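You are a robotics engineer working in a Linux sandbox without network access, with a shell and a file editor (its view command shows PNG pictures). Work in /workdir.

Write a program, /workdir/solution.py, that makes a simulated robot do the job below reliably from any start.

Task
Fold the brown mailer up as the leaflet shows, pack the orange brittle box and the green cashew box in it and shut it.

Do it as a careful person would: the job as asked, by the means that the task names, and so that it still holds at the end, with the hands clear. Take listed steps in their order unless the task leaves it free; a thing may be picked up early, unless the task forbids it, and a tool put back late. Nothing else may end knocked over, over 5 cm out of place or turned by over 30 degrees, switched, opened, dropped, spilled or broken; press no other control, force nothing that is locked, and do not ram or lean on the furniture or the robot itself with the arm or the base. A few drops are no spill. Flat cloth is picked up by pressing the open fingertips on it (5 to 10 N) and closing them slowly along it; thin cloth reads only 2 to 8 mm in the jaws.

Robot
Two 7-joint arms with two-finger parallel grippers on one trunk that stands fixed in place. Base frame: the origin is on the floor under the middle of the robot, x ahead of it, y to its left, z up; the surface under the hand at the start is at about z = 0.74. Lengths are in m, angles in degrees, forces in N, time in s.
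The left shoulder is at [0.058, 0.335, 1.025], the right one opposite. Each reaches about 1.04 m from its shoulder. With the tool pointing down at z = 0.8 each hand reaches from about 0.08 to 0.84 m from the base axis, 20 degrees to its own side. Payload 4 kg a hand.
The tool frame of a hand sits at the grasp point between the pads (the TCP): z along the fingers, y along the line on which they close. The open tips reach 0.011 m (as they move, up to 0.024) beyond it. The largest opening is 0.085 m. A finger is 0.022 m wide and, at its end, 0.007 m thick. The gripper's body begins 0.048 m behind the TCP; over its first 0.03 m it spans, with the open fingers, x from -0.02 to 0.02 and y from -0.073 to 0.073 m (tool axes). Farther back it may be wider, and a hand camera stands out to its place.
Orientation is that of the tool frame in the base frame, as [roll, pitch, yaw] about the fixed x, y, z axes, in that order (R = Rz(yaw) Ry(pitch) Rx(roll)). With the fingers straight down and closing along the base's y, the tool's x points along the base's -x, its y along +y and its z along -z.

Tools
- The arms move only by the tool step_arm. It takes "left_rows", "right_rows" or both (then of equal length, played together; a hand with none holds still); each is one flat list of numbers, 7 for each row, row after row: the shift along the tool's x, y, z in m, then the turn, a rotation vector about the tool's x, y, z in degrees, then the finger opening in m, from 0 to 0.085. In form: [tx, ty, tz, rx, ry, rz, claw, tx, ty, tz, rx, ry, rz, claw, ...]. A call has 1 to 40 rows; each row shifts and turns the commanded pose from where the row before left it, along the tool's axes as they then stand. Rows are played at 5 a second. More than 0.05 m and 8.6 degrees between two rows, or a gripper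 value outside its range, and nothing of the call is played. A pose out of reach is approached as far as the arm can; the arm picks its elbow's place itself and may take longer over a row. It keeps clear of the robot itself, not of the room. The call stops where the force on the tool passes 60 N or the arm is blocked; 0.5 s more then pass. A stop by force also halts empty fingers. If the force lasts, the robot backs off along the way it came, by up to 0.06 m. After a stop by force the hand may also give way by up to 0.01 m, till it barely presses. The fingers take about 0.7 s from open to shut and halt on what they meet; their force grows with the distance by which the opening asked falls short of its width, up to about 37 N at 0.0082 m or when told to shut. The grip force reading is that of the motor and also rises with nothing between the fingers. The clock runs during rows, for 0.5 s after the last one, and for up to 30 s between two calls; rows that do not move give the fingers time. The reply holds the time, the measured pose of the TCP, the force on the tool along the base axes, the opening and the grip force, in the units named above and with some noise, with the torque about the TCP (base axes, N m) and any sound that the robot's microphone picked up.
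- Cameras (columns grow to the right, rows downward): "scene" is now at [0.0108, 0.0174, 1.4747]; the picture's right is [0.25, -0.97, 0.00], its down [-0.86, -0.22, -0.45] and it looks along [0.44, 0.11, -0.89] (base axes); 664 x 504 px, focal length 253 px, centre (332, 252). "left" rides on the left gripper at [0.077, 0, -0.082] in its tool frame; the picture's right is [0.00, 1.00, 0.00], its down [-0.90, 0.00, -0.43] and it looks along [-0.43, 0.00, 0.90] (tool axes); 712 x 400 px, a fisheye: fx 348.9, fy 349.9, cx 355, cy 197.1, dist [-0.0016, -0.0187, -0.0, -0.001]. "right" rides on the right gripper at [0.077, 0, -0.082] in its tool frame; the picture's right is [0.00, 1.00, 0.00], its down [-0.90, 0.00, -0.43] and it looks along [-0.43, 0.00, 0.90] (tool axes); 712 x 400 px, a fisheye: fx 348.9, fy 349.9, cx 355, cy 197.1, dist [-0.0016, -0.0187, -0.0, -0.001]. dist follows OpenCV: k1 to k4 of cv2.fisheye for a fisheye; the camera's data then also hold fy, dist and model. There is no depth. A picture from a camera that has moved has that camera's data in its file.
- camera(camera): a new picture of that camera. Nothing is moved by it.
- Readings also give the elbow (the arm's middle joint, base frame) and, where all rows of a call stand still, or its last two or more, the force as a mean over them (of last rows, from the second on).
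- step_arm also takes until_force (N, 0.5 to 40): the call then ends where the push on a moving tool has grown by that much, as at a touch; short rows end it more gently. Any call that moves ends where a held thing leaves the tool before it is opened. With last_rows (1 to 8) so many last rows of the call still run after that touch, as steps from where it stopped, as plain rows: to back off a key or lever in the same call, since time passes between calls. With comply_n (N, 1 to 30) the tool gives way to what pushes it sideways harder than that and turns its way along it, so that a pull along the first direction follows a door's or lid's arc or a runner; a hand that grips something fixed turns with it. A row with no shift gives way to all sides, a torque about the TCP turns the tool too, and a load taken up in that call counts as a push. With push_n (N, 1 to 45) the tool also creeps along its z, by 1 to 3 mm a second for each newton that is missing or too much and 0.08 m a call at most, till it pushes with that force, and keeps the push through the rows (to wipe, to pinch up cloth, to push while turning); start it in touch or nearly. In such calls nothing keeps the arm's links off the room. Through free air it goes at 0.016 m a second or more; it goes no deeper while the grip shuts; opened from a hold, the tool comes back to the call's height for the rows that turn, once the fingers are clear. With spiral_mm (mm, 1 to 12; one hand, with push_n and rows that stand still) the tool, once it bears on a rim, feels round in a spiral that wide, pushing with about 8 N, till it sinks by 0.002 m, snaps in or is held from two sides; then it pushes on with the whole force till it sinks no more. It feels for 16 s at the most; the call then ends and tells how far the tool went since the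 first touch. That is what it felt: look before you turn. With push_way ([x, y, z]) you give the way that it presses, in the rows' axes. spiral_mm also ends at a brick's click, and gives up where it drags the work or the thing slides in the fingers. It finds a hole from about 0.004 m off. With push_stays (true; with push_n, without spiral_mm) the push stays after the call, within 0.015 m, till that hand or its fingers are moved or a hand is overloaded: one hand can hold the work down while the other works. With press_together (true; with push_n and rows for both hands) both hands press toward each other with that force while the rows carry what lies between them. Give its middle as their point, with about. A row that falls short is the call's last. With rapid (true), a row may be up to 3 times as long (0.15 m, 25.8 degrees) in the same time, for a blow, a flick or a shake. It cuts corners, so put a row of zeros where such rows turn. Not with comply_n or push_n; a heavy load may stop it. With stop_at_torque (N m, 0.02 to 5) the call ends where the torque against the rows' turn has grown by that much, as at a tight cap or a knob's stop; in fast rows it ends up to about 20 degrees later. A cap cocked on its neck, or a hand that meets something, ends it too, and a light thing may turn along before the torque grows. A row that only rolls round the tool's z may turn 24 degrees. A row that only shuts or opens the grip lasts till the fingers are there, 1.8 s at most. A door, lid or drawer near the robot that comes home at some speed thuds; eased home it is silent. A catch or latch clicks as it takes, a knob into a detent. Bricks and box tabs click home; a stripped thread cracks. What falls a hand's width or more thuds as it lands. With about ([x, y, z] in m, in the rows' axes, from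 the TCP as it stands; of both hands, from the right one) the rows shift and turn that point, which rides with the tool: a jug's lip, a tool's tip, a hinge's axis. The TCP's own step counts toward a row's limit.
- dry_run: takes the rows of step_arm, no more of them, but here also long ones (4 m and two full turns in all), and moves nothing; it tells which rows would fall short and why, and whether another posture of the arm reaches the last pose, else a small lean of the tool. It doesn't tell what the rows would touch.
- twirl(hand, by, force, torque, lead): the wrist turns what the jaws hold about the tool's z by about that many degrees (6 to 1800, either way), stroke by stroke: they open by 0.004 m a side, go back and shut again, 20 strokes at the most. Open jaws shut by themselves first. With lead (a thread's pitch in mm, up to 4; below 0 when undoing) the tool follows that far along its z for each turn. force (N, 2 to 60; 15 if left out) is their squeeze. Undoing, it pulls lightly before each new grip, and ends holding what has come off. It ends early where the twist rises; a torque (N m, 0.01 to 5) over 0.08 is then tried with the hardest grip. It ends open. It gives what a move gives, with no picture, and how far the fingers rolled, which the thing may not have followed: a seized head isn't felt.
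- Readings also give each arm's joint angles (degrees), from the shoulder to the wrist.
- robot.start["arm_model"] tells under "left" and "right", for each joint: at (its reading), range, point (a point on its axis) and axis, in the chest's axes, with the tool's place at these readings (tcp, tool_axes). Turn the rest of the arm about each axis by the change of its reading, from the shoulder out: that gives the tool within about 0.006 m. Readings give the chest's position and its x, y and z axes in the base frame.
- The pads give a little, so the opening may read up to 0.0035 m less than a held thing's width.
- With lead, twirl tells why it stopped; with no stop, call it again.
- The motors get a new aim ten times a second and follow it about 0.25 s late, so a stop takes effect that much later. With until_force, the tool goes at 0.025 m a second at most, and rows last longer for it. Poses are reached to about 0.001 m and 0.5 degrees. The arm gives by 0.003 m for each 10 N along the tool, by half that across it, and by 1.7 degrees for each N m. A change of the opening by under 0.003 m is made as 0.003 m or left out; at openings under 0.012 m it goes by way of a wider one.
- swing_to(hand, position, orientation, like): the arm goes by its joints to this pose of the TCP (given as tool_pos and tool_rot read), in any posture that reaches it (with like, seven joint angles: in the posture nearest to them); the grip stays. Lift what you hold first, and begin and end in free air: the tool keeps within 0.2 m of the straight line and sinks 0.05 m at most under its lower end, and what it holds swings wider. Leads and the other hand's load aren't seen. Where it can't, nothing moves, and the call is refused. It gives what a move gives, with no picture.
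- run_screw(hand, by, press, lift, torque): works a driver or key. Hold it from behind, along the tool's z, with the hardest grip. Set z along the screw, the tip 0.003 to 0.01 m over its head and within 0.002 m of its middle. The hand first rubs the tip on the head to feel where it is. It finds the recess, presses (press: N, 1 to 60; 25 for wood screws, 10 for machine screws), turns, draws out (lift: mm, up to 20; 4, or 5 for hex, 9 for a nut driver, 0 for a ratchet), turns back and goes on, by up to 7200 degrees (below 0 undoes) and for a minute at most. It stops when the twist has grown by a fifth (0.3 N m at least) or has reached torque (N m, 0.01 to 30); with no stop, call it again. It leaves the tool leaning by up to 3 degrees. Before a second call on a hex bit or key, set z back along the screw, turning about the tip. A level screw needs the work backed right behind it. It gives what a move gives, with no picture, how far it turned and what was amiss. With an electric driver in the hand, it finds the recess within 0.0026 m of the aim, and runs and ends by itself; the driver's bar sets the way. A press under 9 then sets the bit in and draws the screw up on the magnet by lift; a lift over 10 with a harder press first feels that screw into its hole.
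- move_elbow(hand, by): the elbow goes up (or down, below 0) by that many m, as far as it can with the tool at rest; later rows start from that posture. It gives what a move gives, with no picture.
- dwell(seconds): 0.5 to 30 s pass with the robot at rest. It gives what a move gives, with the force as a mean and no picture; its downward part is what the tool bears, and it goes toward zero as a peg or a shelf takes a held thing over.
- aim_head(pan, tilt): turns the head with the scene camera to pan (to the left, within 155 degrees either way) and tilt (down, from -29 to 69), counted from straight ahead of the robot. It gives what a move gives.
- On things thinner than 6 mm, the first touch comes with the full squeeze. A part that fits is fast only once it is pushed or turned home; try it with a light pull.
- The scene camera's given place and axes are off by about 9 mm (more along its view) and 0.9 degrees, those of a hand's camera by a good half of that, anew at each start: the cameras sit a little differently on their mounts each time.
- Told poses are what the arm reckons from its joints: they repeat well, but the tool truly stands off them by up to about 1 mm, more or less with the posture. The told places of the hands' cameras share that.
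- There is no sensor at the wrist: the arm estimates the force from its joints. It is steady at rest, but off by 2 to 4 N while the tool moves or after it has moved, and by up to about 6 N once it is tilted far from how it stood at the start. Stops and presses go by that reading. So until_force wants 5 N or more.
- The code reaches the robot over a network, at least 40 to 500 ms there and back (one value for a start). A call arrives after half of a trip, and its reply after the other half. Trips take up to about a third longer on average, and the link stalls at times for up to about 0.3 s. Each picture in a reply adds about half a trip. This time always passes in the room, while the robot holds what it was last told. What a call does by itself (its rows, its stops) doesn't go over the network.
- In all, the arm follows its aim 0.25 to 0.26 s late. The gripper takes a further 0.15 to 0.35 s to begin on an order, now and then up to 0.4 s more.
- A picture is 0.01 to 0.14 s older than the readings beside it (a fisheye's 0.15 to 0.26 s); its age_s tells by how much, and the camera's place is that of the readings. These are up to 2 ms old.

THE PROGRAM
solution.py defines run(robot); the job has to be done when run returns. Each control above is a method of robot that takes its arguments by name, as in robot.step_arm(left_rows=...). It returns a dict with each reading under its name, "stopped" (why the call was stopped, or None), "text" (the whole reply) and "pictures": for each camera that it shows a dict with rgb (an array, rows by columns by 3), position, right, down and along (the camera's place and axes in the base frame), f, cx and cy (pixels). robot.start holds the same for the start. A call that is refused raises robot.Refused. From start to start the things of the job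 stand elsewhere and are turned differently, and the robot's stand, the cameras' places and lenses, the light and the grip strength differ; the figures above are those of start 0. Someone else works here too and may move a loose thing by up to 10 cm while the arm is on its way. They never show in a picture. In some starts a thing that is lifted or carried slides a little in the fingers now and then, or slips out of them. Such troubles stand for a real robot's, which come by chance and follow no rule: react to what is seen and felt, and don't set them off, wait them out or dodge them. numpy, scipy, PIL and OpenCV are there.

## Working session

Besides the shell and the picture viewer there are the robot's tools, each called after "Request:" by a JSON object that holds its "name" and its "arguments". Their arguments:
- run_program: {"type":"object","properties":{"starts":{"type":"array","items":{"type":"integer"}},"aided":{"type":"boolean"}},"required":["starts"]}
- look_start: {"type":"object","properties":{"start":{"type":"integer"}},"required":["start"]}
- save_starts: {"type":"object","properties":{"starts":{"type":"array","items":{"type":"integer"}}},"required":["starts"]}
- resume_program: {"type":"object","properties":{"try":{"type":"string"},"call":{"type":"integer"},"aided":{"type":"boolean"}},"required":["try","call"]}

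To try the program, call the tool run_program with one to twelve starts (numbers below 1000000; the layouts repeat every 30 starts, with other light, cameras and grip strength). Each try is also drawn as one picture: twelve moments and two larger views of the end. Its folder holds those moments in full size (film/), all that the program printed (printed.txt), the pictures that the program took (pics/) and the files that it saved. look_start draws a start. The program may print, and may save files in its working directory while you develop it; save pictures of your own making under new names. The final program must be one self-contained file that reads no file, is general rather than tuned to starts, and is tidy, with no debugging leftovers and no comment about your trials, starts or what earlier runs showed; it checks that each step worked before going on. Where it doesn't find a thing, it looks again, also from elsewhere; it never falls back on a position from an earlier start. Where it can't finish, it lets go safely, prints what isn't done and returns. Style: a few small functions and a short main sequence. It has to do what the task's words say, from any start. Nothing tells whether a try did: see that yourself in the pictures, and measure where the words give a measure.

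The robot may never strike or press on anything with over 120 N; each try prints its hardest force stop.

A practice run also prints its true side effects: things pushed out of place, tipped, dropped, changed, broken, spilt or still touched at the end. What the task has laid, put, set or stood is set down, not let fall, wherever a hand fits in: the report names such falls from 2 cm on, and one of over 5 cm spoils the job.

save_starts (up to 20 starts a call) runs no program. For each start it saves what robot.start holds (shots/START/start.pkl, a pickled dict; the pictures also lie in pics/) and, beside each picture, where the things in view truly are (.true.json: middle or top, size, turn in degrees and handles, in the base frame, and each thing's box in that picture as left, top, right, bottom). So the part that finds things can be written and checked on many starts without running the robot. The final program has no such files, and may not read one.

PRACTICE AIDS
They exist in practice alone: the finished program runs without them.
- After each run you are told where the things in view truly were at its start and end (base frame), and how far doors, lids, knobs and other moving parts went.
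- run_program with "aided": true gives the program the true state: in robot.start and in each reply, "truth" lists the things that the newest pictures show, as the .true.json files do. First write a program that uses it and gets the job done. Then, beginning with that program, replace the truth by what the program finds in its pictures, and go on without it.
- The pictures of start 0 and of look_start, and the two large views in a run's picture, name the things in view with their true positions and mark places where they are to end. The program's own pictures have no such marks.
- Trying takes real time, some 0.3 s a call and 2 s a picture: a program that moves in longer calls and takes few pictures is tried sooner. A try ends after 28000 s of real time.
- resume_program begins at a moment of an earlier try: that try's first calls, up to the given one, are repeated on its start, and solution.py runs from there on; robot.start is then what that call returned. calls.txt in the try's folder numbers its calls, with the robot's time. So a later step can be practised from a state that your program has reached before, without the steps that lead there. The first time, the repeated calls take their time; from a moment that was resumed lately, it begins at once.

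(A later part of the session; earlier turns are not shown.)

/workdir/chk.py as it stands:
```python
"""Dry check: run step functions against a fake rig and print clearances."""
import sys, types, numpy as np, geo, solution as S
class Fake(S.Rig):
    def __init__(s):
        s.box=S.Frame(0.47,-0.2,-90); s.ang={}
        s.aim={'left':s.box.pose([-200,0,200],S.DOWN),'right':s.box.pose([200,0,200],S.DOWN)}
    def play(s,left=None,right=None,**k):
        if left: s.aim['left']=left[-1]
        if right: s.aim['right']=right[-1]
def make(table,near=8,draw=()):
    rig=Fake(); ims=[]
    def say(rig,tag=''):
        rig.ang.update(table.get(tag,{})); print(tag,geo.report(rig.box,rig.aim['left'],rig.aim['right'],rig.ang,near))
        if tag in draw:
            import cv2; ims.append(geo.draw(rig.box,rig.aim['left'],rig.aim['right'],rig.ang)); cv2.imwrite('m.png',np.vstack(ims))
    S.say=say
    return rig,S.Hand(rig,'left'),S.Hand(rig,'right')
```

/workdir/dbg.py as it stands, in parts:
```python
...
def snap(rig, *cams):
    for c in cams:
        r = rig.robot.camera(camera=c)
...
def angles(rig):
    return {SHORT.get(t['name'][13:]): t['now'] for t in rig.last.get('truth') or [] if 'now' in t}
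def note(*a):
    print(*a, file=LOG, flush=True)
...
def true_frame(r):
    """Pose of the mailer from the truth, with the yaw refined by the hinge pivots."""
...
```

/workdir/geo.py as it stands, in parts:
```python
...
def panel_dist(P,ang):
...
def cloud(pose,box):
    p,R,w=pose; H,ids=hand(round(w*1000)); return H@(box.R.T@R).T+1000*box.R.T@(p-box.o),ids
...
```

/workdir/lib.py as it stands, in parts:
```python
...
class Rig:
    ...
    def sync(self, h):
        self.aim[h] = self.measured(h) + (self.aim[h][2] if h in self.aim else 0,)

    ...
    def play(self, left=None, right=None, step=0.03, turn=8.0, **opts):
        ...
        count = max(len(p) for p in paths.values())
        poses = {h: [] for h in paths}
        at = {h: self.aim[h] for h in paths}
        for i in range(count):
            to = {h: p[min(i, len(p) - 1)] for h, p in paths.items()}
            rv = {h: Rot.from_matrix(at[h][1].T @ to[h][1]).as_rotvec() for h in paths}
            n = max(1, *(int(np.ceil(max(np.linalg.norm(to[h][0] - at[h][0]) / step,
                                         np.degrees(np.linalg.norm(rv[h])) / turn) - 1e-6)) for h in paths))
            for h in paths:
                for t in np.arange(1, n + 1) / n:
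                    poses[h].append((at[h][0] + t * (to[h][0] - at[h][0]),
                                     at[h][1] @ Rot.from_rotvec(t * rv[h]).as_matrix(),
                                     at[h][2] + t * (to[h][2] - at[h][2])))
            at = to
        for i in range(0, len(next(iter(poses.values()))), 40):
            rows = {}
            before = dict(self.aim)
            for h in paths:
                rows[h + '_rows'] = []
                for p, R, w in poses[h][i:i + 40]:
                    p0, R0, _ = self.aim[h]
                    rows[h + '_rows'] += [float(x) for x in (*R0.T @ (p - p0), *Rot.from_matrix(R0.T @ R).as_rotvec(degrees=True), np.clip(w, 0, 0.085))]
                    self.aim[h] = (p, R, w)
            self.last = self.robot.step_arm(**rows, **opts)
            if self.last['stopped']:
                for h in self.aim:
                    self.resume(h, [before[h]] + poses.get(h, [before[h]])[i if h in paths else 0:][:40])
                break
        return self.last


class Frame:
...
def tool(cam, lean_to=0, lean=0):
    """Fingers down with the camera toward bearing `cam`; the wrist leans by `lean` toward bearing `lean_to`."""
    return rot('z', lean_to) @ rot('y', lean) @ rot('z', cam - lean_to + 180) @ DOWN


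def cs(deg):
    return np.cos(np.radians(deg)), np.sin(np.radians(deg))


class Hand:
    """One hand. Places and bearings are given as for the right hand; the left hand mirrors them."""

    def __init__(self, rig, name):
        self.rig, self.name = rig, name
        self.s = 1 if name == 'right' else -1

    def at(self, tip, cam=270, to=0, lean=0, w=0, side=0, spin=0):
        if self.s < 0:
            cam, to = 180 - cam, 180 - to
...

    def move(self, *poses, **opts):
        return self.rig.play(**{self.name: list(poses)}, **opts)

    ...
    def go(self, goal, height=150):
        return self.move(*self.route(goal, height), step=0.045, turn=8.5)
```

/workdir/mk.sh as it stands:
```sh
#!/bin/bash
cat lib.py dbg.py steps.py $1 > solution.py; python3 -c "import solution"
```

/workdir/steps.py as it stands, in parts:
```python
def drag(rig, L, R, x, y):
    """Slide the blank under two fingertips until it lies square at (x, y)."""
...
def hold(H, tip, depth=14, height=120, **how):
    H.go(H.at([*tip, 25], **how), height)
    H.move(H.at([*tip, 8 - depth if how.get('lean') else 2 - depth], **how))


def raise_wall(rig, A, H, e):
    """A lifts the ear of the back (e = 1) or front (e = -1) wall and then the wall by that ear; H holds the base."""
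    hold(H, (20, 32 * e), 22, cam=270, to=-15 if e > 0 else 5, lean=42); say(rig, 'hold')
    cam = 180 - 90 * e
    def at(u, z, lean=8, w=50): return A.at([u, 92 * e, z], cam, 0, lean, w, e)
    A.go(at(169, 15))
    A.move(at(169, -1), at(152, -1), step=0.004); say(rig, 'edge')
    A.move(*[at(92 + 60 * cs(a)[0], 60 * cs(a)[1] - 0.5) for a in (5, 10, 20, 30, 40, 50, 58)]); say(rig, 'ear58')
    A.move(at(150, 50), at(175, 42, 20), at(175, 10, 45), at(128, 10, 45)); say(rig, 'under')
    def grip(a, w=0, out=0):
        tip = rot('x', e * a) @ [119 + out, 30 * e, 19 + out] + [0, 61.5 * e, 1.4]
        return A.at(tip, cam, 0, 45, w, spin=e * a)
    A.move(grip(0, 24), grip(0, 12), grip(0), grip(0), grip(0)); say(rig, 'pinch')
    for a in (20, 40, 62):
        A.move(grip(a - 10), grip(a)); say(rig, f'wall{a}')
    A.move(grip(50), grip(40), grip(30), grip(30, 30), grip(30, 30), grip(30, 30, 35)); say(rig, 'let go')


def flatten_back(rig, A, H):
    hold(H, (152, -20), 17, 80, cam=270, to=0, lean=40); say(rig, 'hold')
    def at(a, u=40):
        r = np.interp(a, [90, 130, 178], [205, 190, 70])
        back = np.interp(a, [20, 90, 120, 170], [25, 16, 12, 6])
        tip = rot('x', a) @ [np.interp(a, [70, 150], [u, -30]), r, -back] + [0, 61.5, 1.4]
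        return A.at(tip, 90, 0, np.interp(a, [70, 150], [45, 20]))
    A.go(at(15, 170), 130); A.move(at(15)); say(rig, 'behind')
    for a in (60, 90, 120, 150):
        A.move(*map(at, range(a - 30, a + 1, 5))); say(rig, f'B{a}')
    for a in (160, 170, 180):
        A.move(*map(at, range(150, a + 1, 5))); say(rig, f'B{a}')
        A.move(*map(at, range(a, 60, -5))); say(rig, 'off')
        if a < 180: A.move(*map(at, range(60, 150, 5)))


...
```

```bash
cd /workdir && python3 - <<'E'
s=open('lib.py').read()
s=s.replace("""                break
        return self.last
""","""                break
            for h in paths:
                if any(key.startswith(h + ' hand out of reach') for key in self.last):
                    self.sync(h)
        return self.last
""")
s=s.replace('''class Hand:
''','''def hinge(u, v, du, dv):
    return np.array([u, v, 1.35]), np.array([du, dv, 0.0])


WALL = {1: hinge(0, 61.5, 1, 0), -1: hinge(0, -61.5, -1, 0)}
LID, FLAP = hinge(0, 124.5, 1, 0), hinge(0, 244, 1, 0)
EAR, WING = hinge(100, 0, 0, -1), hinge(91.8, 0, 0, -1)
OUTER, TOP, INNER = hinge(103.3, 0, 0, -1), hinge(166.2, 0, 0, -1), hinge(173.1, 0, 0, -1)


def folded(u, v, *turns):
    """Place and normal of the blank's underside at (u, v) after the (hinge, angle) turns, outermost first."""
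    p, n = np.array([u, v, 0.0]), np.array([0, 0, -1.0])
    for (point, axis), angle in turns:
        R = Rot.from_rotvec(axis * angle, degrees=True)
        p, n = point + R.apply(p - point), R.apply(n)
    return p, n


class Hand:
''')
s=s.replace('''    def move(self, *poses''','''    def touch(self, spot, cam=270, to=0, lean=0, gap=0):
        """The pose in which the shut fingertips touch the card at `spot`, a place and a normal."""
        p, n = spot
        return self.at(p + n * (gap + np.abs(n @ tool(cam, to, lean)) @ [11, 7, 0]), cam, to, lean)

    def move(self, *poses''')
open('lib.py','w').write(s)
s=open('steps.py').read()
s=s[:s.index('def flatten_back')]
s=s.replace("""    for a in (20, 40, 62):
        A.move(grip(a - 10), grip(a)); say(rig, f'wall{a}')
    A.move(grip(50), grip(40), grip(30), grip(30, 30), grip(30, 30), grip(30, 30, 35)); say(rig, 'let go')
""","""    top = 62 if e > 0 else 50
    A.move(*map(grip, np.linspace(0, top, 8))); say(rig, f'wall')
    A.move(*map(grip, np.linspace(top, top / 2, 4)), grip(top / 2, 30), grip(top / 2, 30), grip(top / 2, 30, 35)); say(rig, 'let go')
""")
s+='''def crease_back(rig, A, H):
    hold(H, (40, -35), 22, 80, cam=270, to=-35, lean=50); say(rig, 'hold')
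    def at(a, u=130):
        spot = folded(np.interp(a, [90, 130], [u, 70]), 200, (WALL[1], a))
        return A.touch(spot, 90, np.interp(a, [50, 90], [0, 20]), np.interp(a, [90, 130], [50, 30]), np.interp(a, [20, 80], [14, 0]))
    A.go(at(20, 185), 130); A.move(at(20)); say(rig, 'behind')
    for a0, a in ((20, 60), (60, 90), (90, 110), (110, 130), (130, 139)):
        A.move(*map(at, np.linspace(a0, a, 7))); say(rig, f'B{a}')
    A.move(*map(at, range(135, 59, -15))); say(rig, 'off')
    A.move(at(60, 200)); say(rig, 'out')


def crease_front(rig, A, H):
    hold(H, (10, 20), 24, 80, cam=270, to=0, lean=45); say(rig, 'hold')
    def at(a):
        c, s = cs(a)
        r = np.interp(a, [80, 110], [63, 48])
        return A.at([30, -61.5 - r * c - 12.5, 1.4 + r * s - np.interp(a, [20, 80, 110], [12, 17, 0])], 270, 0, np.interp(a, [20, 90], [0, 15]))
    A.go(A.at([30, -145, 8]), 120); say(rig, 'behind')
    for a0, a in ((17, 90), (90, 105), (105, 120), (120, 137)):
        A.move(*map(at, np.linspace(a0, a, 8))); say(rig, f'F{a}')
    rig.last = rig.robot.dwell(seconds=10); say(rig, 'held')
    A.move(at(100), at(60)); say(rig, 'off')
    for t in (0.5, 1, 2, 5, 10):
        rig.last = rig.robot.dwell(seconds=t); note(rig.last['time'], {k: v for k, v in angles(rig).items() if k in 'FB'})


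def fold_ear(rig, A, e, wall=72):
    def at(a, d=45):
        spot = folded(100 + d, e * 74, (EAR, a), (WALL[e], wall))
        return A.touch(spot, 180 + 90 * -e if False else 270, e * np.interp(a, [0, 135], [55, -15]), np.interp(a, [0, 135], [35, 25]))
    A.go(at(-15), 130); say(rig, 'behind')
    for a0, a in ((-15, 45), (45, 90), (90, 135)):
        A.move(*map(at, np.linspace(a0, a, 6))); say(rig, f'ear{e}_{a}')
    A.move(*map(at, (110, 85, 60)), at(55, 75)); say(rig, 'off')
'''
open('steps.py','w').write(s)
E
cat > e5.py <<'E'

def locate(rig):
    if not any(t['name'] == 'brown mailer' for t in rig.last['truth']): note('no truth')
    rig.box = true_frame(rig.last)
    return rig.box

def run(robot):
    rig = Rig(robot); L, R = Hand(rig, 'left'), Hand(rig, 'right')
    drag(rig, L, R, 0.47, -0.2)
    raise_wall(rig, R, L, 1)
    if angles(rig)['B'] < 15: return
    locate(rig); crease_back(rig, R, L)
    locate(rig); raise_wall(rig, R, L, -1)
    if angles(rig)['F'] < 12: return
    locate(rig); crease_front(rig, R, L)
    snap(rig, 'scene')
E
./mk.sh e5.py; cat > c.py <<'E'
from chk import *
rig,L,R=make({'hold':dict(B=24,rbe=30),'B60':dict(B=60),'B90':dict(B=90),'B110':dict(B=110,rbe=20),'B130':dict(B=130,rbe=0),'B139':dict(B=135,LID=6),'off':dict(B=72,LID=0)},draw=('behind','B139'))
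S.crease_back(rig,R,L)
import types
rig,L,R=make({'hold':dict(B=72,F=17,rfe=30),'F90':dict(F=90),'F105':dict(F=105,rfe=10),'F120':dict(F=120,rfe=0),'F137':dict(F=135),'off':dict(F=72)})
rig.robot=types.SimpleNamespace(dwell=lambda **k:{'time':0}); S.note=lambda *a:0; S.angles=lambda r:{}
S.crease_front(rig,R,L)
E
python3 c.py | ./flt
```

```text
hold  L: F/padP 1.0 F/link -1.3 lfe/link -1.3 lo/link -1.3 R: | hands 270 (L link, R padN)
behind  L: F/padP 1.0 F/link -1.3 lfe/link -1.3 lo/link -1.3 R: rw/padN 5.2 rw/folN -1.1 | hands 272 (L padN, R padN)
B60  L: F/padP 1.0 F/link -1.3 lfe/link -1.3 lo/link -1.3 R: rw/padN -1.3 rw/folN -1.1 | hands 260 (L padN, R padN)
B90  L: F/padP 1.0 F/link -1.3 lfe/link -1.3 lo/link -1.3 R: rw/padP 0.0 rw/folP 2.7 | hands 229 (L link, R padN)
B110  L: F/padP 1.0 F/link -1.3 lfe/link -1.3 lo/link -1.3 R: LID/padN 5.1 rw/padP -0.0 rw/folP 2.8 | hands 176 (L link, R padN)
B130  L: F/padP 1.0 F/link -1.3 lfe/link -1.3 lo/link -1.3 R: LID/padP 0.0 LID/folP 3.2 | hands 124 (L link, R padN)
B139  L: F/padP 1.0 F/link -1.3 LID/body 2.6 lfe/link -1.3 lw/body -1.3 lo/link -1.3 R: LID/padP -1.2 LID/folP 1.6 | hands 116 (L link, R padN)
off  L: F/padP 1.0 F/link -1.3 lfe/link -1.3 lo/link -1.3 R: | hands 260 (L padN, R padN)
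out  L: F/padP 1.0 F/link -1.3 lfe/link -1.3 lo/link -1.3 R: | hands 309 (L padN, R padN)
hold  L: B/body -1.2 LID/body 3.9 lbe/body -0.7 lw/body 4.9 lo/link -1.3 R: | hands 242 (L link, R padP)
behind  L: B/body -1.2 LID/body 3.9 lbe/body -0.7 lw/body 4.9 lo/link -1.3 R: | hands 75 (L cam, R link)
F90  L: F/cam -0.6 B/body -1.2 LID/body 3.9 lbe/body -0.7 lfe/cam -0.8 lw/body 4.9 lo/link -1.3 R: F/padP 0.2 F/folP 2.2 | hands 77 (L link, R link)
F105  L: F/cam -1.3 B/body -1.2 LID/body 3.9 lbe/body -0.7 lfe/cam -0.4 lw/body 4.9 lo/link -1.3 R: F/padN -1.1 F/folN 1.6 | hands 66 (L link, R link)
F120  L: B/body -1.2 LID/body 3.9 lbe/body -0.7 lw/body 4.9 lo/link -1.3 R: F/padN -0.9 F/folN 2.2 | hands 56 (L link, R link)
F137  L: F/body 8.0 B/body -1.2 LID/body 3.9 lbe/body -0.7 lw/body 4.9 lo/link -1.3 R: F/padN -1.3 F/folN 0.3 | hands 46 (L link, R link)
held  L: F/body 8.0 B/body -1.2 LID/body 3.9 lbe/body -0.7 lw/body 4.9 lo/link -1.3 R: F/padN -1.3 F/folN 0.3 | hands 46 (L link, R link)
off  L: F/cam 1.0 B/body -1.2 LID/body 3.9 lbe/body -0.7 lfe/cam -0.1 lw/body 4.9 lo/link -1.3 R: | hands 81 (L cam, R link)
```

```bash
cd /workdir && cat >> chk.py <<'E'
def _hold(H,tip,depth=0,height=0,**how): H.move(H.at([*tip,6],**how))
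S.hold=_hold
E
sed -i 's/hold(H, (10, 20), 24, 80, cam=270, to=0, lean=45)/hold(H, (10, 10), 24, 80, cam=90, to=0, lean=35)/' steps.py && ./mk.sh e5.py && python3 c.py | ./flt
```

```text
hold  L: F/folP 6.4 lfe/link 7.9 R: | hands 256 (L link, R cam)
behind  L: F/folP 6.4 lfe/link 7.9 R: rw/padN 5.2 rw/folN -1.1 | hands 270 (L padN, R padN)
B60  L: F/folP 6.4 lfe/link 7.9 R: rw/padN -1.3 rw/folN -1.1 | hands 252 (L padN, R padN)
B90  L: F/folP 6.4 lfe/link 7.9 R: rw/padP 0.0 rw/folP 2.7 | hands 223 (L link, R padN)
B110  L: F/folP 6.4 lfe/link 7.9 R: LID/padN 5.1 rw/padP -0.0 rw/folP 2.8 | hands 171 (L link, R padN)
B130  L: F/folP 6.4 LID/body 4.0 lfe/link 7.9 lw/body 0.3 R: LID/padP 0.0 LID/folP 3.2 | hands 120 (L link, R padN)
B139  L: F/folP 6.4 LID/body -0.3 T/body 5.1 lfe/link 7.9 lw/body -1.3 R: LID/padP -1.2 LID/folP 1.6 | hands 113 (L link, R folN)
off  L: F/folP 6.4 lfe/link 7.9 R: | hands 252 (L padN, R padN)
out  L: F/folP 6.4 lfe/link 7.9 R: | hands 302 (L padN, R padN)
hold  L: LID/cam -1.2 lw/cam -1.1 table/padN 2.0 table/folN 3.5 R: | hands 215 (L link, R padN)
behind  L: LID/cam -1.2 lw/cam -1.1 table/padN 2.0 table/folN 3.5 R: | hands 73 (L body, R body)
F90  L: LID/cam -1.2 lw/cam -1.1 table/padN 2.0 table/folN 3.5 R: F/padP 0.2 F/folP 2.2 | hands 56 (L link, R body)
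F105  L: LID/cam -1.2 lw/cam -1.1 table/padN 2.0 table/folN 3.5 R: F/padN -1.1 F/folN 1.6 | hands 46 (L link, R link)
F120  L: LID/cam -1.2 lw/cam -1.1 table/padN 2.0 table/folN 3.5 R: F/padN -0.9 F/folN 2.2 | hands 35 (L link, R link)
F137  L: F/link 7.9 LID/cam -1.2 lw/cam -1.1 table/padN 2.0 table/folN 3.5 R: F/padN -1.3 F/folN 0.3 | hands 23 (L link, R link)
held  L: F/link 7.9 LID/cam -1.2 lw/cam -1.1 table/padN 2.0 table/folN 3.5 R: F/padN -1.3 F/folN 0.3 | hands 23 (L link, R link)
off  L: LID/cam -1.2 lw/cam -1.1 table/padN 2.0 table/folN 3.5 R: | hands 62 (L link, R body)
```

```bash
cd /workdir && sed -i 's/hold(H, (10, 10), 24, 80, cam=90, to=0, lean=35)/hold(H, (10, 10), 20, 80, cam=0, to=0, lean=35)/; s/hold(H, (40, -35), 22, 80, cam=270, to=-35, lean=50)/hold(H, (40, -38), 22, 80, cam=200, to=-60, lean=45)/' steps.py && ./mk.sh e5.py && python3 c.py | ./flt | grep -E 'hold|B139|F137|F90'; sed -i 's/cam=200, to=-60/cam=250, to=-60/' steps.py && ./mk.sh e5.py && python3 c.py | ./flt | grep -E 'hold|B139'; sed -i 's/cam=250, to=-60/cam=300, to=-60/' steps.py && ./mk.sh e5.py && python3 c.py | ./flt | grep -E 'hold|B139'
```

```text
hold  L: F/folP 6.4 R: | hands 225 (L cam, R cam)
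B139  L: F/folP 6.4 LID/link -1.3 T/body -0.5 lw/body 3.0 R: LID/padP -1.2 LID/folP 1.6 | hands 94 (L cam, R padN)
hold  L: table/folP 3.3 R: | hands 214 (L body, R cam)
F90  L: table/folP 3.3 R: F/padP 0.2 F/folP 2.2 | hands 55 (L body, R link)
F137  L: F/folN -1.3 table/folP 3.3 R: F/padN -1.3 F/folN 0.3 | hands 22 (L body, R link)
hold  L: F/padP 7.0 F/folP 6.3 R: | hands 241 (L link, R cam)
B139  L: F/padP 7.0 F/folP 6.3 LID/body -1.3 T/body -0.3 lw/body -1.3 R: LID/padP -1.2 LID/folP 1.6 | hands 89 (L link, R padN)
hold  L: table/folP 3.3 R: | hands 214 (L body, R cam)
hold  L: F/padN 7.1 F/folN 7.1 table/folP 1.8 R: | hands 241 (L body, R cam)
B139  L: F/padN 7.1 F/folN 7.1 LID/body -1.3 T/body -1.3 lw/body 6.0 table/folP 1.8 R: LID/padP -1.2 LID/folP 1.6 | hands 103 (L link, R padN)
hold  L: table/folP 3.3 R: | hands 214 (L body, R cam)
```

```bash
cd /workdir && cat > c2.py <<'E'
from chk import *
import itertools
rig,L,R=make({})
res=[]
for tip,cam,to,lean in itertools.product([(40,-42),(70,-42)],[180,225,270],[-20,-40,-60],[45,50,55]):
    P,ids=geo.cloud(L.at([*tip,7],cam,to,lean),rig.box); d=geo.panel_dist(P,dict(B=135,LID=8))
    res.append((round(min(d[k].min() for k in('LID','T','lw','B','lbe')),1),round(P[ids>=4,2].min(),1),tip,cam,to,lean))
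for r in sorted(res)[::-1][:12]: print(r)
E
python3 c2.py
```

```text
(np.float64(4.0), np.float64(-5.3), (70, -42), 270, -60, 55)
(np.float64(2.0), np.float64(-5.3), (40, -42), 270, -60, 55)
(np.float64(1.7), np.float64(2.9), (70, -42), 225, -60, 55)
(np.float64(1.7), np.float64(2.9), (40, -42), 225, -60, 55)
(np.float64(-1.0), np.float64(6.2), (70, -42), 270, -60, 50)
(np.float64(-1.1), np.float64(6.2), (40, -42), 270, -60, 50)
(np.float64(-1.2), np.float64(17.7), (70, -42), 270, -60, 45)
(np.float64(-1.2), np.float64(15.0), (70, -42), 270, -40, 45)
(np.float64(-1.2), np.float64(10.5), (70, -42), 270, -40, 50)
(np.float64(-1.2), np.float64(5.9), (70, -42), 270, -40, 55)
(np.float64(-1.2), np.float64(3.3), (70, -42), 225, -40, 55)
(np.float64(-1.2), np.float64(3.3), (40, -42), 225, -40, 55)
```

```bash
cd /workdir && sed -i 's/\[(40,-42),(70,-42)\],\[180,225,270\],\[-20,-40,-60\],\[45,50,55\]/[(30,-85),(60,-85)],[270,300],[0,-20,-40,-60],[35,40,45]/' c2.py && python3 c2.py | sed 's/np.float64//g'
```

```text
((12.4), (14.5), (60, -85), 300, -60, 45)
((10.6), (15.0), (60, -85), 270, -40, 45)
((10.0), (17.7), (60, -85), 270, -60, 45)
((7.8), (14.7), (60, -85), 300, -40, 45)
((6.5), (17.7), (30, -85), 270, -60, 45)
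((6.1), (14.5), (30, -85), 300, -60, 45)
((3.4), (19.4), (60, -85), 270, -40, 40)
((1.5), (22.7), (60, -85), 300, -60, 40)
((0.1), (21.6), (60, -85), 270, -60, 40)
((-0.5), (20.6), (60, -85), 300, -20, 40)
((-0.6), (14.3), (30, -85), 270, -20, 45)
((-0.8), (15.0), (30, -85), 270, -40, 45)
```

```bash
cd /workdir && sed -i 's/hold(H, (40, -38), 22, 80, cam=300, to=-60, lean=45)/hold(H, (55, -92), 22, 80, cam=270, to=-45, lean=45)/; s/hold(H, (10, 10), 20, 80, cam=0/hold(H, (10, 16), 20, 80, cam=0/' steps.py && ./mk.sh e5.py && python3 c.py | ./flt | grep -E 'hold|B139|F137'
```

```text
hold  L: F/padP -1.3 F/folP -1.3 R: | hands 276 (L link, R cam)
B139  L: F/padP -1.3 F/folP -1.3 R: LID/padP -1.2 LID/folP 1.6 | hands 137 (L link, R padN)
hold  L: B/link 4.7 LID/link 2.8 table/folP 3.3 R: | hands 214 (L body, R cam)
F137  L: F/link -1.1 B/link 4.7 LID/link 2.8 table/folP 3.3 R: F/padN -1.3 F/folN 0.3 | hands 27 (L body, R link)
```

Request:
{"name": "run_program", "arguments": {"starts": [2], "aided": true}}

```text
start 2: the program ran to its end; ended at 141 s after 50 calls; force stops 0; side effects: order box is still touched; picture: runs/026_start2/film.png
truly, at the start (base frame, m): brown mailer middle [0.482, -0.13, 0.741], turned -85.0 degrees; orange brittle box middle [0.53, 0.176, 0.749], turned -7.0 degrees; brown mailer inside top [0.486, -0.13, 0.743], turned -85.0 degrees; green cashew box middle [0.421, 0.306, 0.75], turned -1.0 degrees; brown mailer right outer wall middle [0.494, -0.264, 0.741], turned to 0.0 degrees (shut 90.0, open 0.0); brown mailer right wall top middle [0.497, -0.299, 0.741], turned to 0.0 degrees (shut 90.0, open 0.0); brown mailer right front ear middle [0.402, -0.265, 0.741], turned to -0.0 degrees (shut 90.0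, open 0.0); brown mailer right back ear middle [0.585, -0.248, 0.741], turned to 0.0 degrees (shut 90.0, open 0.0); brown mailer right inner wall middle [0.5, -0.333, 0.741], turned to 0.0 degrees (shut 90.0, open 0.0); brown mailer front wall middle [0.389, -0.139, 0.741], turned to 0.0 degrees (shut 90.0, open 0.0); brown mailer back wall middle [0.574, -0.121, 0.741], turned to -0.0 degrees (shut 90.0, open 0.0); leaflet middle [0.728, 0.278, 0.873], turned -92.0 degrees; brown mailer right lid wing middle [0.677, -0.228, 0.741], turned to 0.0 degrees (shut 90.0, open 0.0); brown mailer left inner wall middle [0.463, 0.073, 0.741], turned to 0.0 degrees (shut 90.0, open 0.0); brown mailer lid middle [0.665, -0.113, 0.741], turned to -0.0 degrees (shut 90.0, open 0.0); brown mailer left wall top middle [0.466, 0.039, 0.741], turned to 0.0 degrees (shut 90.0, open 0.0)
truly, at the end (base frame, m): brown mailer middle [0.489, -0.202, 0.741], turned -85.0 degrees; orange brittle box middle [0.53, 0.176, 0.749], turned -7.0 degrees; brown mailer inside top [0.493, -0.202, 0.743], turned -85.0 degrees; green cashew box middle [0.421, 0.306, 0.75], turned -1.0 degrees; brown mailer front wall middle [0.414, -0.209, 0.769], turned to 63.5 degrees (shut 90.0, open 0.0); brown mailer back wall middle [0.572, -0.194, 0.764], turned to 44.3 degrees (shut 90.0, open 0.0); brown mailer left outer wall middle [0.476, -0.068, 0.742], turned to 0.8 degrees (shut 90.0, open 0.0); brown mailer right front ear middle [0.435, -0.333, 0.773], turned to 21.3 degrees (shut 90.0, open 0.0); brown mailer left back ear middle [0.56, -0.067, 0.763], turned to -0.2 degrees (shut 90.0, open 0.0); brown mailer lid middle [0.612, -0.191, 0.843], turned to 29.4 degrees (shut 90.0, open 0.0); brown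 mailer left front ear middle [0.402, -0.082, 0.769], turned to 0.2 degrees (shut 90.0, open 0.0); brown mailer left wall top middle [0.473, -0.033, 0.742], turned to 0.4 degrees (shut 90.0, open 0.0); brown mailer right back ear middle [0.574, -0.319, 0.772], turned to 29.1 degrees (shut 90.0, open 0.0); brown mailer right outer wall middle [0.501, -0.337, 0.742], turned to 0.1 degrees (shut 90.0, open 0.0); brown mailer left lid wing middle [0.601, -0.076, 0.844], turned to 0.1 degrees (shut 90.0, open 0.0); brown mailer left inner wall middle [0.469, 0.001, 0.743], turned to -0.1 degrees (shut 90.0, open 0.0)
truly, parts that move: brown mailer right outer wall turns from 90 (shut) to 0 (open) degrees: 0 at the start, -5.8 to 1 on the way, 0.1 at the end; brown mailer right wall top turns from 90 (shut) to 0 (open) degrees: 0 at the start, 0 to 5 on the way, 4.8 at the end; brown mailer right front ear turns from 90 (shut) to 0 (open) degrees: -0 at the start, -0 to 63.2 on the way, 21.3 at the end; brown mailer right back ear turns from 90 (shut) to 0 (open) degrees: 0 at the start, 0 to 65.3 on the way, 29.1 at the end; brown mailer right inner wall turns from 90 (shut) to 0 (open) degrees: 0 at the start, 0 to 1.3 on the way, 1 at the end; brown mailer front wall turns from 90 (shut) to 0 (open) degrees: 0 at the start, 0 to 110.2 on the way, 63.5 at the end; brown mailer back wall turns from 90 (shut) to 0 (open) degrees: -0 at the start, -0 to 94.7 on the way, 44.3 at the end; brown mailer right lid wing turns from 90 (shut) to 0 (open) degrees: 0 at the start, 0 to 11 on the way, 1.4 at the end
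```

```bash
cd /workdir && ./lg 1 200 | tail -n +8
```

```text
[wall] L-16,33,7 f-6,-3,31 R120,60,36 w3 f-1,3,-10 | M3,2,1 y-0 B=62 rbe=46
[let go] L-16,33,7 f-5,-3,31 R154,59,63 w30 f-2,0,-3 | M4,2,1 y-0 B=24 rbe=30
[hold] L-53,-92,9 f-11,-4,45 R149,57,63 w30 f-1,0,-4 | M-1,0,2 y0 B=21 rbe=30
[behind] L-53,-91,9 f-11,-4,44 R130,199,26 f-1,0,-1 | M-1,0,2 y0 B=22 rbe=30 rw=1
[B60] L-53,-91,9 f-10,-4,44 R130,146,112 f-1,1,-2 | M-1,-1,10 y0 tilt8 B=44 F=8 LID=3 lo=1 rbe=30 rw=8
[B90] L-53,-91,9 f-11,-4,45 R131,74,140 f-1,2,-1 | M-1,-2,14 y0 tilt12 F=12 LID=6 lo=2 rbe=30 ro=1 rw=11
[B110] L-53,-91,9 f-11,-4,45 R101,26,136 f1,3,1 | M-1,-1,13 y0 tilt11 B=94 F=11 LID=11 lo=2 rbe=30 rw=7
[B130] L-53,-91,9 f-10,-4,44 R70,-19,115 f0,3,1 | M-1,-2,14 y0 tilt12 B=95 F=12 LID=52 lfe=1 lo=2 rbe=29 rt=1 rw=2
[B139] L-53,-91,9 f-11,-4,44 R71,-37,100 f-0,2,1 | M-1,-1,8 y0 tilt6 B=94 F=6 LID=66 lfe=1 lo=2 rbe=29 rt=1 rw=2
[off] L-52,-91,9 f-11,-4,44 R130,146,112 f-1,0,-2 | M-1,0,2 y0 B=47 LID=30 lfe=1 rbe=29 rw=2
[out] L-52,-91,9 f-11,-4,44 R201,146,112 f-2,1,-1 | M-1,0,2 y0 B=47 lfe=1 rbe=29 ri=1 rt=1 rw=2
[hold] L-17,-32,6 f-9,-3,35 R202,146,112 f-1,1,-3 | M1,-0,1 y-0 B=46 LID=30 lfe=1 rbe=29 rw=1
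[edge] L-17,-31,6 f-8,-3,35 R132,-92,4 w52 f8,0,5 | M2,-0,1 y-0 B=46 lfe=1 rbe=29 ri=1 rt=1
[ear58] L-17,-31,6 f-7,-2,34 R101,-92,55 w51 f4,0,5 | M2,-0,1 y-0 B=46 lfe=1 rbe=29 rfe=63 ri=1 rt=1
[under] L-17,-31,6 f-7,-2,34 R111,-93,27 w50 f0,1,-2 | M2,-0,1 y-0 B=46 lfe=1 rbe=29 rfe=32 ri=1 rt=1
[pinch] L-16,-31,6 f-7,-2,34 R119,-92,19 w3 f-2,1,-1 | M2,-0,1 y-0 B=46 lfe=1 rbe=29 rfe=45 ri=1 rt=1
[wall] L-16,-31,6 f-6,-1,34 R120,-67,36 w3 f1,-1,2 | M2,1,1 y-0 B=46 F=50 lfe=1 rbe=29 rfe=45 ri=1 rt=1
[let go] L-16,-31,6 f-6,-1,34 R154,-67,62 w30 f-2,1,-1 | M2,1,1 y-0 B=46 F=22 lfe=1 rbe=29 rfe=29 ri=1
[hold] L-7,17,9 f-9,-5,35 R152,-68,62 w30 f-2,0,-2 | M1,1,1 y-0 B=45 F=22 LID=30 lfe=1 rbe=29 rfe=28 ri=1
[behind] L-7,18,9 f-9,-5,34 R29,-146,7 f0,1,0 | M1,1,1 y-0 B=45 F=22 LID=30 lfe=1 rbe=29 rfe=28
[F90] L-6,20,9 f-6,-2,32 R30,-76,48 f-1,-3,0 | M2,4,1 y1 B=45 F=86 LID=30 lfe=1 rbe=29 rfe=28
[F105] L-6,21,9 f-4,-1,31 R31,-66,47 f1,-9,3 | M3,5,1 y1 B=45 F=95 LID=30 lfe=1 rbe=29 rfe=28
[F120] L-6,24,10 f-2,4,31 R31,-59,45 f2,-17,10 | M3,9,2 y3 B=44 F=98 LID=30 lfe=1 rbe=29 rfe=28 ro=-2 rt=2
[F137] L-6,29,11 f-0,7,30 R30,-50,39 f2,-20,15 !!left off 26 q[29.8, 56.1, -12.5, 86.1, -50.6, 22.6, -81.0] | M3,14,4 y4 tilt1 B=44 F=105 LID=29 lfe=1 lo=2 rbe=29 rfe=27 ro=-6 rt=5
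[held] L-6,29,11 f-0,7,30 R30,-46,37 f-0,-14,11 !!left off 26 q[29.8, 56.1, -12.5, 86.1, -50.5, 22.5, -80.9] | M3,14,4 y4 tilt1 B=44 F=110 LID=29 lo=1 rbe=29 rfe=19 ro=-6 rt=5
[off] L-6,29,9 f0,9,27 R29,-106,39 f-1,-1,-1 | M3,14,1 y4 B=44 F=64 LID=29 rbe=29 rfe=21
120.8 {'F': 63.5, 'B': 44.3}
122.4 {'F': 63.5, 'B': 44.3}
125.0 {'F': 63.5, 'B': 44.3}
130.6 {'F': 63.5, 'B': 44.3}
141.2 {'F': 63.5, 'B': 44.3}
```

```bash
cd /workdir && python3 - <<'E'
s=open('steps.py').read()
s=s.replace("""say(rig, 'let go')
""","""say(rig, 'let go')
    def press(a): return A.touch(upper(folded(150, e * 78, (EAR, a), (WALL[e], 23))), cam, 0, 20)
    A.move(A.at([150, e * 75, 75], cam, 0, 20), press(40), press(15), press(-7)); say(rig, 'flat')
    A.move(press(50)); say(rig, 'up')
""")
s=s.replace("def raise_wall","""def upper(spot):
    return spot[0] - 2.7 * spot[1], -spot[1]


def raise_wall""")
a=s.index("    def at(a, u=130):"); b=s.index("def crease_front")
s=s[:a]+'''    def at(a, u=130):
        spot = folded(np.interp(a, [82, 92], [u, 10]), np.interp(a, [82, 92], [200, 112]), (WALL[1], a))
        return A.touch(spot, 90, np.interp(a, [50, 82, 92], [0, 20, 70]), np.interp(a, [82, 92], [50, 20]), np.interp(a, [20, 80], [14, 0]))
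    A.go(at(20, 185), 130); A.move(at(20)); say(rig, 'behind')
    for a0, a in ((20, 60), (60, 82), (82, 92), (92, 110), (110, 125), (125, 139)):
        A.move(*map(at, np.linspace(a0, a, 7))); say(rig, f'B{a}')
    rig.last = rig.robot.dwell(seconds=10); say(rig, 'held')
    A.move(*map(at, (120, 100, 92)), A.at([10, 150, 80], 90, 70, 20)); say(rig, 'off')
    A.move(A.at([220, 130, 100], 90, 20, 20)); say(rig, 'out')


'''+s[b:]
s=s.replace("    for t in (0.5, 1, 2, 5, 10):","    for t in (5,):")
open('steps.py','w').write(s)
E
./mk.sh e5.py; cat > c.py <<'E'
from chk import *
import types
S.note=lambda *a:0; S.angles=lambda r:{}
rig,L,R=make({'hold':dict(B=24,rbe=10),'B60':dict(B=60),'B82':dict(B=82),'B92':dict(B=92),'B110':dict(B=110,rbe=5),'B125':dict(B=125,rbe=0),'B139':dict(B=135),'off':dict(B=72,LID=0)})
rig.robot=types.SimpleNamespace(dwell=lambda **k:{'time':0})
S.crease_back(rig,R,L)
E
python3 c.py | ./flt | sed 's/L:.*R://'
```

```text
hold   | hands 276 (L link, R cam)
behind   rw/padN 5.2 rw/folN -1.1 | hands 325 (L padN, R padN)
B60   rw/padN -1.3 rw/folN -1.2 | hands 300 (L padN, R padN)
B82   rw/padP 0.0 rw/folP 2.5 | hands 275 (L link, R padN)
B92   B/padP -0.0 B/folP 2.9 LID/padN 3.1 LID/body -1.3 T/body 0.9 | hands 160 (L padN, R padN)
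B110   B/padP -0.0 B/folP 3.4 LID/padN 3.7 LID/folN 5.7 | hands 144 (L padN, R padN)
B125   B/padP -0.0 B/folP 3.6 LID/padN 3.2 LID/folP 5.4 | hands 130 (L padN, R padN)
B139   B/padN -1.3 B/folP -0.6 LID/padN 0.4 LID/folN 2.4 | hands 118 (L padN, R padN)
held   B/padN -1.3 B/folP -0.6 LID/padN 0.4 LID/folN 2.4 | hands 118 (L padN, R padN)
off   T/body 3.6 | hands 240 (L padN, R padN)
out   | hands 345 (L padN, R padN)
```

```bash
cd /workdir && sed -i 's/np.interp(a, \[82, 92\], \[50, 20\])/np.interp(a, [82, 92, 120], [50, 30, 15])/; s/A.at(\[10, 150, 80\], 90, 70, 20)/A.at([10, 140, 60], 90, 70, 30)/; s/A.at(\[220, 130, 100\], 90, 20, 20)/A.at([220, 130, 80], 90, 40, 30)/' steps.py; ./mk.sh e5.py; python3 c.py | ./flt | sed 's/L:.*R://' | grep -E 'B92|off|out'; grep -n . runs/026_start2/calls.txt | head -24 | cut -c1-110
```

```text
B92   B/padP -0.0 B/folP 3.2 LID/padN 3.5 LID/folN 5.4 | hands 161 (L padN, R padN)
off   | hands 227 (L padN, R padN)
out   | hands 342 (L padN, R padN)
1:1 3.2 s step_arm
2:2 5.6 s step_arm
3:3 6.8 s step_arm
4:4 8.5 s step_arm
5:5 10.9 s step_arm
6:6 12.1 s step_arm
7:7 15.5 s step_arm
8:8 16.5 s step_arm
9:9 22.9 s step_arm
10:10 25.3 s step_arm
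11:11 27.3 s step_arm
12:12 29.6 s step_arm
13:13 32.2 s step_arm
14:14 35.8 s step_arm
15:15 39.0 s step_arm
16:16 41.7 s step_arm
17:17 42.6 s step_arm
18:18 46.0 s step_arm
19:19 47.0 s step_arm
20:20 48.9 s step_arm
21:21 50.9 s step_arm
22:22 52.9 s step_arm
23:23 54.9 s step_arm
24:24 56.9 s step_arm
```

Request:
{"name": "run_program", "arguments": {"starts": [2], "aided": true}}

```text
start 2: the program ran to its end; ended at 145 s after 52 calls; force stops 0; side effects: order box is still touched; order box front is still touched; picture: runs/027_start2/film.png
truly, at the start (base frame, m): brown mailer middle [0.482, -0.13, 0.741], turned -85.0 degrees; orange brittle box middle [0.53, 0.176, 0.749], turned -7.0 degrees; brown mailer inside top [0.486, -0.13, 0.743], turned -85.0 degrees; green cashew box middle [0.421, 0.306, 0.75], turned -1.0 degrees; brown mailer right outer wall middle [0.494, -0.264, 0.741], turned to 0.0 degrees (shut 90.0, open 0.0); brown mailer right wall top middle [0.497, -0.299, 0.741], turned to 0.0 degrees (shut 90.0, open 0.0); brown mailer right front ear middle [0.402, -0.265, 0.741], turned to -0.0 degrees (shut 90.0, open 0.0); brown mailer right back ear middle [0.585, -0.248, 0.741], turned to 0.0 degrees (shut 90.0, open 0.0); brown mailer right inner wall middle [0.5, -0.333, 0.741], turned to 0.0 degrees (shut 90.0, open 0.0); brown mailer front wall middle [0.389, -0.139, 0.741], turned to 0.0 degrees (shut 90.0, open 0.0); brown mailer back wall middle [0.574, -0.121, 0.741], turned to -0.0 degrees (shut 90.0, open 0.0); leaflet middle [0.728, 0.278, 0.873], turned -92.0 degrees; brown mailer right lid wing middle [0.677, -0.228, 0.741], turned to 0.0 degrees (shut 90.0, open 0.0); brown mailer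 left inner wall middle [0.463, 0.073, 0.741], turned to 0.0 degrees (shut 90.0, open 0.0); brown mailer lid middle [0.665, -0.113, 0.741], turned to -0.0 degrees (shut 90.0, open 0.0); brown mailer left wall top middle [0.466, 0.039, 0.741], turned to 0.0 degrees (shut 90.0, open 0.0)
truly, at the end (base frame, m): brown mailer middle [0.479, -0.201, 0.741], turned -88.0 degrees; orange brittle box middle [0.53, 0.176, 0.749], turned -7.0 degrees; brown mailer inside top [0.483, -0.201, 0.743], turned -88.0 degrees; green cashew box middle [0.421, 0.306, 0.75], turned -1.0 degrees; brown mailer back wall middle [0.55, -0.199, 0.772], turned to 73.2 degrees (shut 90.0, open 0.0); brown mailer front wall middle [0.436, -0.203, 0.767], turned to 125.9 degrees (shut 90.0, open 0.0); brown mailer left outer wall middle [0.475, -0.067, 0.742], turned to 0.3 degrees (shut 90.0, open 0.0); brown mailer left back ear middle [0.546, -0.072, 0.77], turned to -0.9 degrees (shut 90.0, open 0.0); brown mailer left front ear middle [0.431, -0.076, 0.766], turned to 0.4 degrees (shut 90.0, open 0.0); brown mailer lid middle [0.576, -0.198, 0.859], turned to 0.4 degrees (shut 90.0, open 0.0); brown mailer right front ear middle [0.44, -0.33, 0.766], turned to 0.9 degrees (shut 90.0, open 0.0); brown mailer left wall top middle [0.474, -0.032, 0.742], turned to 0.5 degrees (shut 90.0, open 0.0); brown mailer left lid wing middle [0.572, -0.083, 0.86], turned to 0.0 degrees (shut 90.0, open 0.0); brown mailer right back ear middle [0.551, -0.326, 0.771], turned to 7.0 degrees (shut 90.0, open 0.0); brown mailer right outer wall middle [0.484, -0.336, 0.741], turned to 0.0 degrees (shut 90.0, open 0.0); brown mailer right lid wing middle [0.579, -0.314, 0.86], turned to 1.2 degrees (shut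 90.0, open 0.0)
truly, parts that move: brown mailer right outer wall turns from 90 (shut) to 0 (open) degrees: 0 at the start, -2.9 to 0.8 on the way, 0 at the end; brown mailer right wall top turns from 90 (shut) to 0 (open) degrees: 0 at the start, 0 to 2.6 on the way, 1 at the end; brown mailer right front ear turns from 90 (shut) to 0 (open) degrees: -0 at the start, -0.9 to 63.5 on the way, 0.9 at the end; brown mailer right back ear turns from 90 (shut) to 0 (open) degrees: 0 at the start, -4.1 to 65.4 on the way, 7 at the end; brown mailer right inner wall turns from 90 (shut) to 0 (open) degrees: 0 at the start, 0 to 0 on the way, -0 at the end; brown mailer front wall turns from 90 (shut) to 0 (open) degrees: 0 at the start, 0 to 126.1 on the way, 125.9 at the end; brown mailer back wall turns from 90 (shut) to 0 (open) degrees: -0 at the start, -0 to 137.3 on the way, 73.2 at the end; brown mailer right lid wing turns from 90 (shut) to 0 (open) degrees: 0 at the start, 0 to 10.3 on the way, 1.2 at the end
```

```bash
cd /workdir && ./lg 1 200 | tail -n +9
```

```text
[let go] L-16,34,7 f-6,-3,32 R154,59,63 w30 f-2,1,-3 | M4,2,1 y-0 B=24 rbe=30
[flat] L-16,34,7 f-6,-2,32 R150,76,9 f-2,0,1 | M4,2,1 y-0 B=14 rbe=-1
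[up] L-16,34,7 f-5,-2,31 R124,58,49 f0,1,-2 | M4,2,1 y-0 B=16 rbe=12
[hold] L-53,-91,9 f-11,-5,43 R119,57,49 f-1,-0,-3 | M-1,-1,2 y0 B=18 rbe=12
[behind] L-53,-91,9 f-10,-5,43 R131,200,26 f-1,1,-1 | M-1,0,2 y0 B=22 rbe=12 rw=2
[B60] L-53,-91,9 f-11,-5,44 R130,146,112 f-1,1,-2 | M-1,-1,10 y0 tilt8 B=44 F=8 LID=3 lo=1 rbe=12 rw=7
[B82] L-53,-91,9 f-10,-4,44 R130,93,137 f-1,3,-1 | M-1,-1,13 y0 tilt11 F=11 LID=6 lo=1 rbe=12 rw=10
[B92] L-53,-91,9 f-10,-4,43 R10,72,52 f-0,4,3 | M-1,0,2 y0 B=90 rbe=12 rw=1
[B110] L-53,-91,10 f-10,-5,44 R10,56,54 f0,6,2 | M-1,0,3 y0 tilt1 B=106 rbe=12 ro=-2 rw=1
[B125] L-53,-91,9 f-11,-4,44 R11,41,47 f-1,4,1 | M-1,0,3 y0 tilt1 B=124 F=1 lfe=1 rbe=1 rw=1
[B139] L-53,-91,9 f-11,-4,44 R10,30,41 f-1,7,3 | M-1,0,2 y0 tilt1 B=136 lbe=-2 lfe=1 rbe=-1 rw=1
[held] L-53,-91,10 f-10,-4,44 R11,29,40 f-1,6,2 | M-1,0,2 y0 tilt1 B=137 lbe=-4 lfe=1 rbe=-4 rw=1
[off] L-53,-91,10 f-10,-4,44 R10,139,60 f-1,-1,1 | M-1,0,2 y0 B=79 lbe=-1 lfe=1 rbe=7 rw=1
[out] L-53,-91,10 f-10,-3,43 R220,129,79 f-3,1,-0 | M-1,0,2 y0 B=79 lbe=-1 lfe=1 rbe=7 rw=1
[hold] L-18,-31,6 f-9,-4,34 R222,128,80 f-1,1,-1 | M2,-0,1 y-0 B=78 lbe=-1 lfe=1 rbe=7 rw=1
[edge] L-17,-31,6 f-8,-3,34 R133,-92,4 w51 f8,0,5 | M2,-0,1 y-0 B=78 lfe=1 rbe=7
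[ear58] L-17,-31,6 f-8,-3,34 R102,-92,55 w50 f4,-0,5 | M2,-0,1 y-0 B=78 lfe=1 rbe=7 rfe=64
[under] L-17,-31,6 f-7,-3,33 R111,-93,26 w50 f-1,0,-2 | M2,-0,1 y-0 B=78 lfe=1 rbe=7 rfe=32
[pinch] L-17,-31,6 f-7,-3,34 R119,-91,19 w3 f-1,2,-2 | M2,-0,1 y-0 B=78 lfe=1 rbe=7 rfe=45
[wall] L-16,-31,6 f-7,-2,33 R121,-67,35 w3 f2,-1,-2 | M3,-0,1 y-0 B=78 F=50 lfe=1 rbe=7 rfe=45
[let go] L-16,-30,6 f-7,-2,33 R154,-67,62 w30 f-2,1,0 | M3,1,1 y-0 B=78 F=22 lfe=1 rbe=7 rfe=29
[flat] L-16,-30,6 f-6,-2,32 R150,-76,8 f-0,1,1 | M3,1,1 y-0 B=78 F=12 lfe=1 rbe=7
[up] L-16,-30,6 f-6,-2,32 R125,-59,48 f-1,1,-1 | M3,1,1 y-0 B=78 F=16 lfe=1 rbe=7 rfe=11 rw=1
[hold] L-7,18,9 f-7,-2,30 R122,-60,48 f-2,1,-2 | M0,0,1 y0 B=73 F=16 lfe=1 rbe=7 rfe=12
[behind] L-7,18,9 f-7,-3,31 R30,-146,7 f0,-0,0 | M0,1,1 y0 B=73 F=16 lfe=1 rbe=7 rfe=12 rw=1
[F90] L-6,20,9 f-5,-1,30 R30,-76,47 f-2,-4,1 | M2,3,1 y0 B=73 F=86 lfe=1 rbe=7 rfe=12
[F105] L-6,20,9 f-5,-1,29 R30,-64,47 f-0,-5,1 | M2,3,1 y0 B=73 F=99 lfe=1 rbe=7 rfe=12
[F120] L-6,21,10 f-5,-1,30 R30,-53,44 f0,-7,7 | M2,3,3 y0 tilt1 B=73 F=113 lfe=1 rbe=7 rfe=11 ro=-3 rt=3
[F137] L-6,21,10 f-1,3,30 R30,-44,38 f0,-11,13 | M1,4,1 y1 B=73 F=126 rbe=7 rfe=1 rt=1
[held] L-6,21,9 f-1,3,30 R30,-43,38 f-0,-10,12 | M1,4,1 y1 B=73 F=126 rbe=7 rt=1
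[off] L-6,22,10 f-2,2,32 R31,-106,40 f-1,-0,-0 | M1,4,1 y1 B=73 F=126 rbe=7 rw=1
145.0 {'B': 73.2, 'F': 125.9}
```

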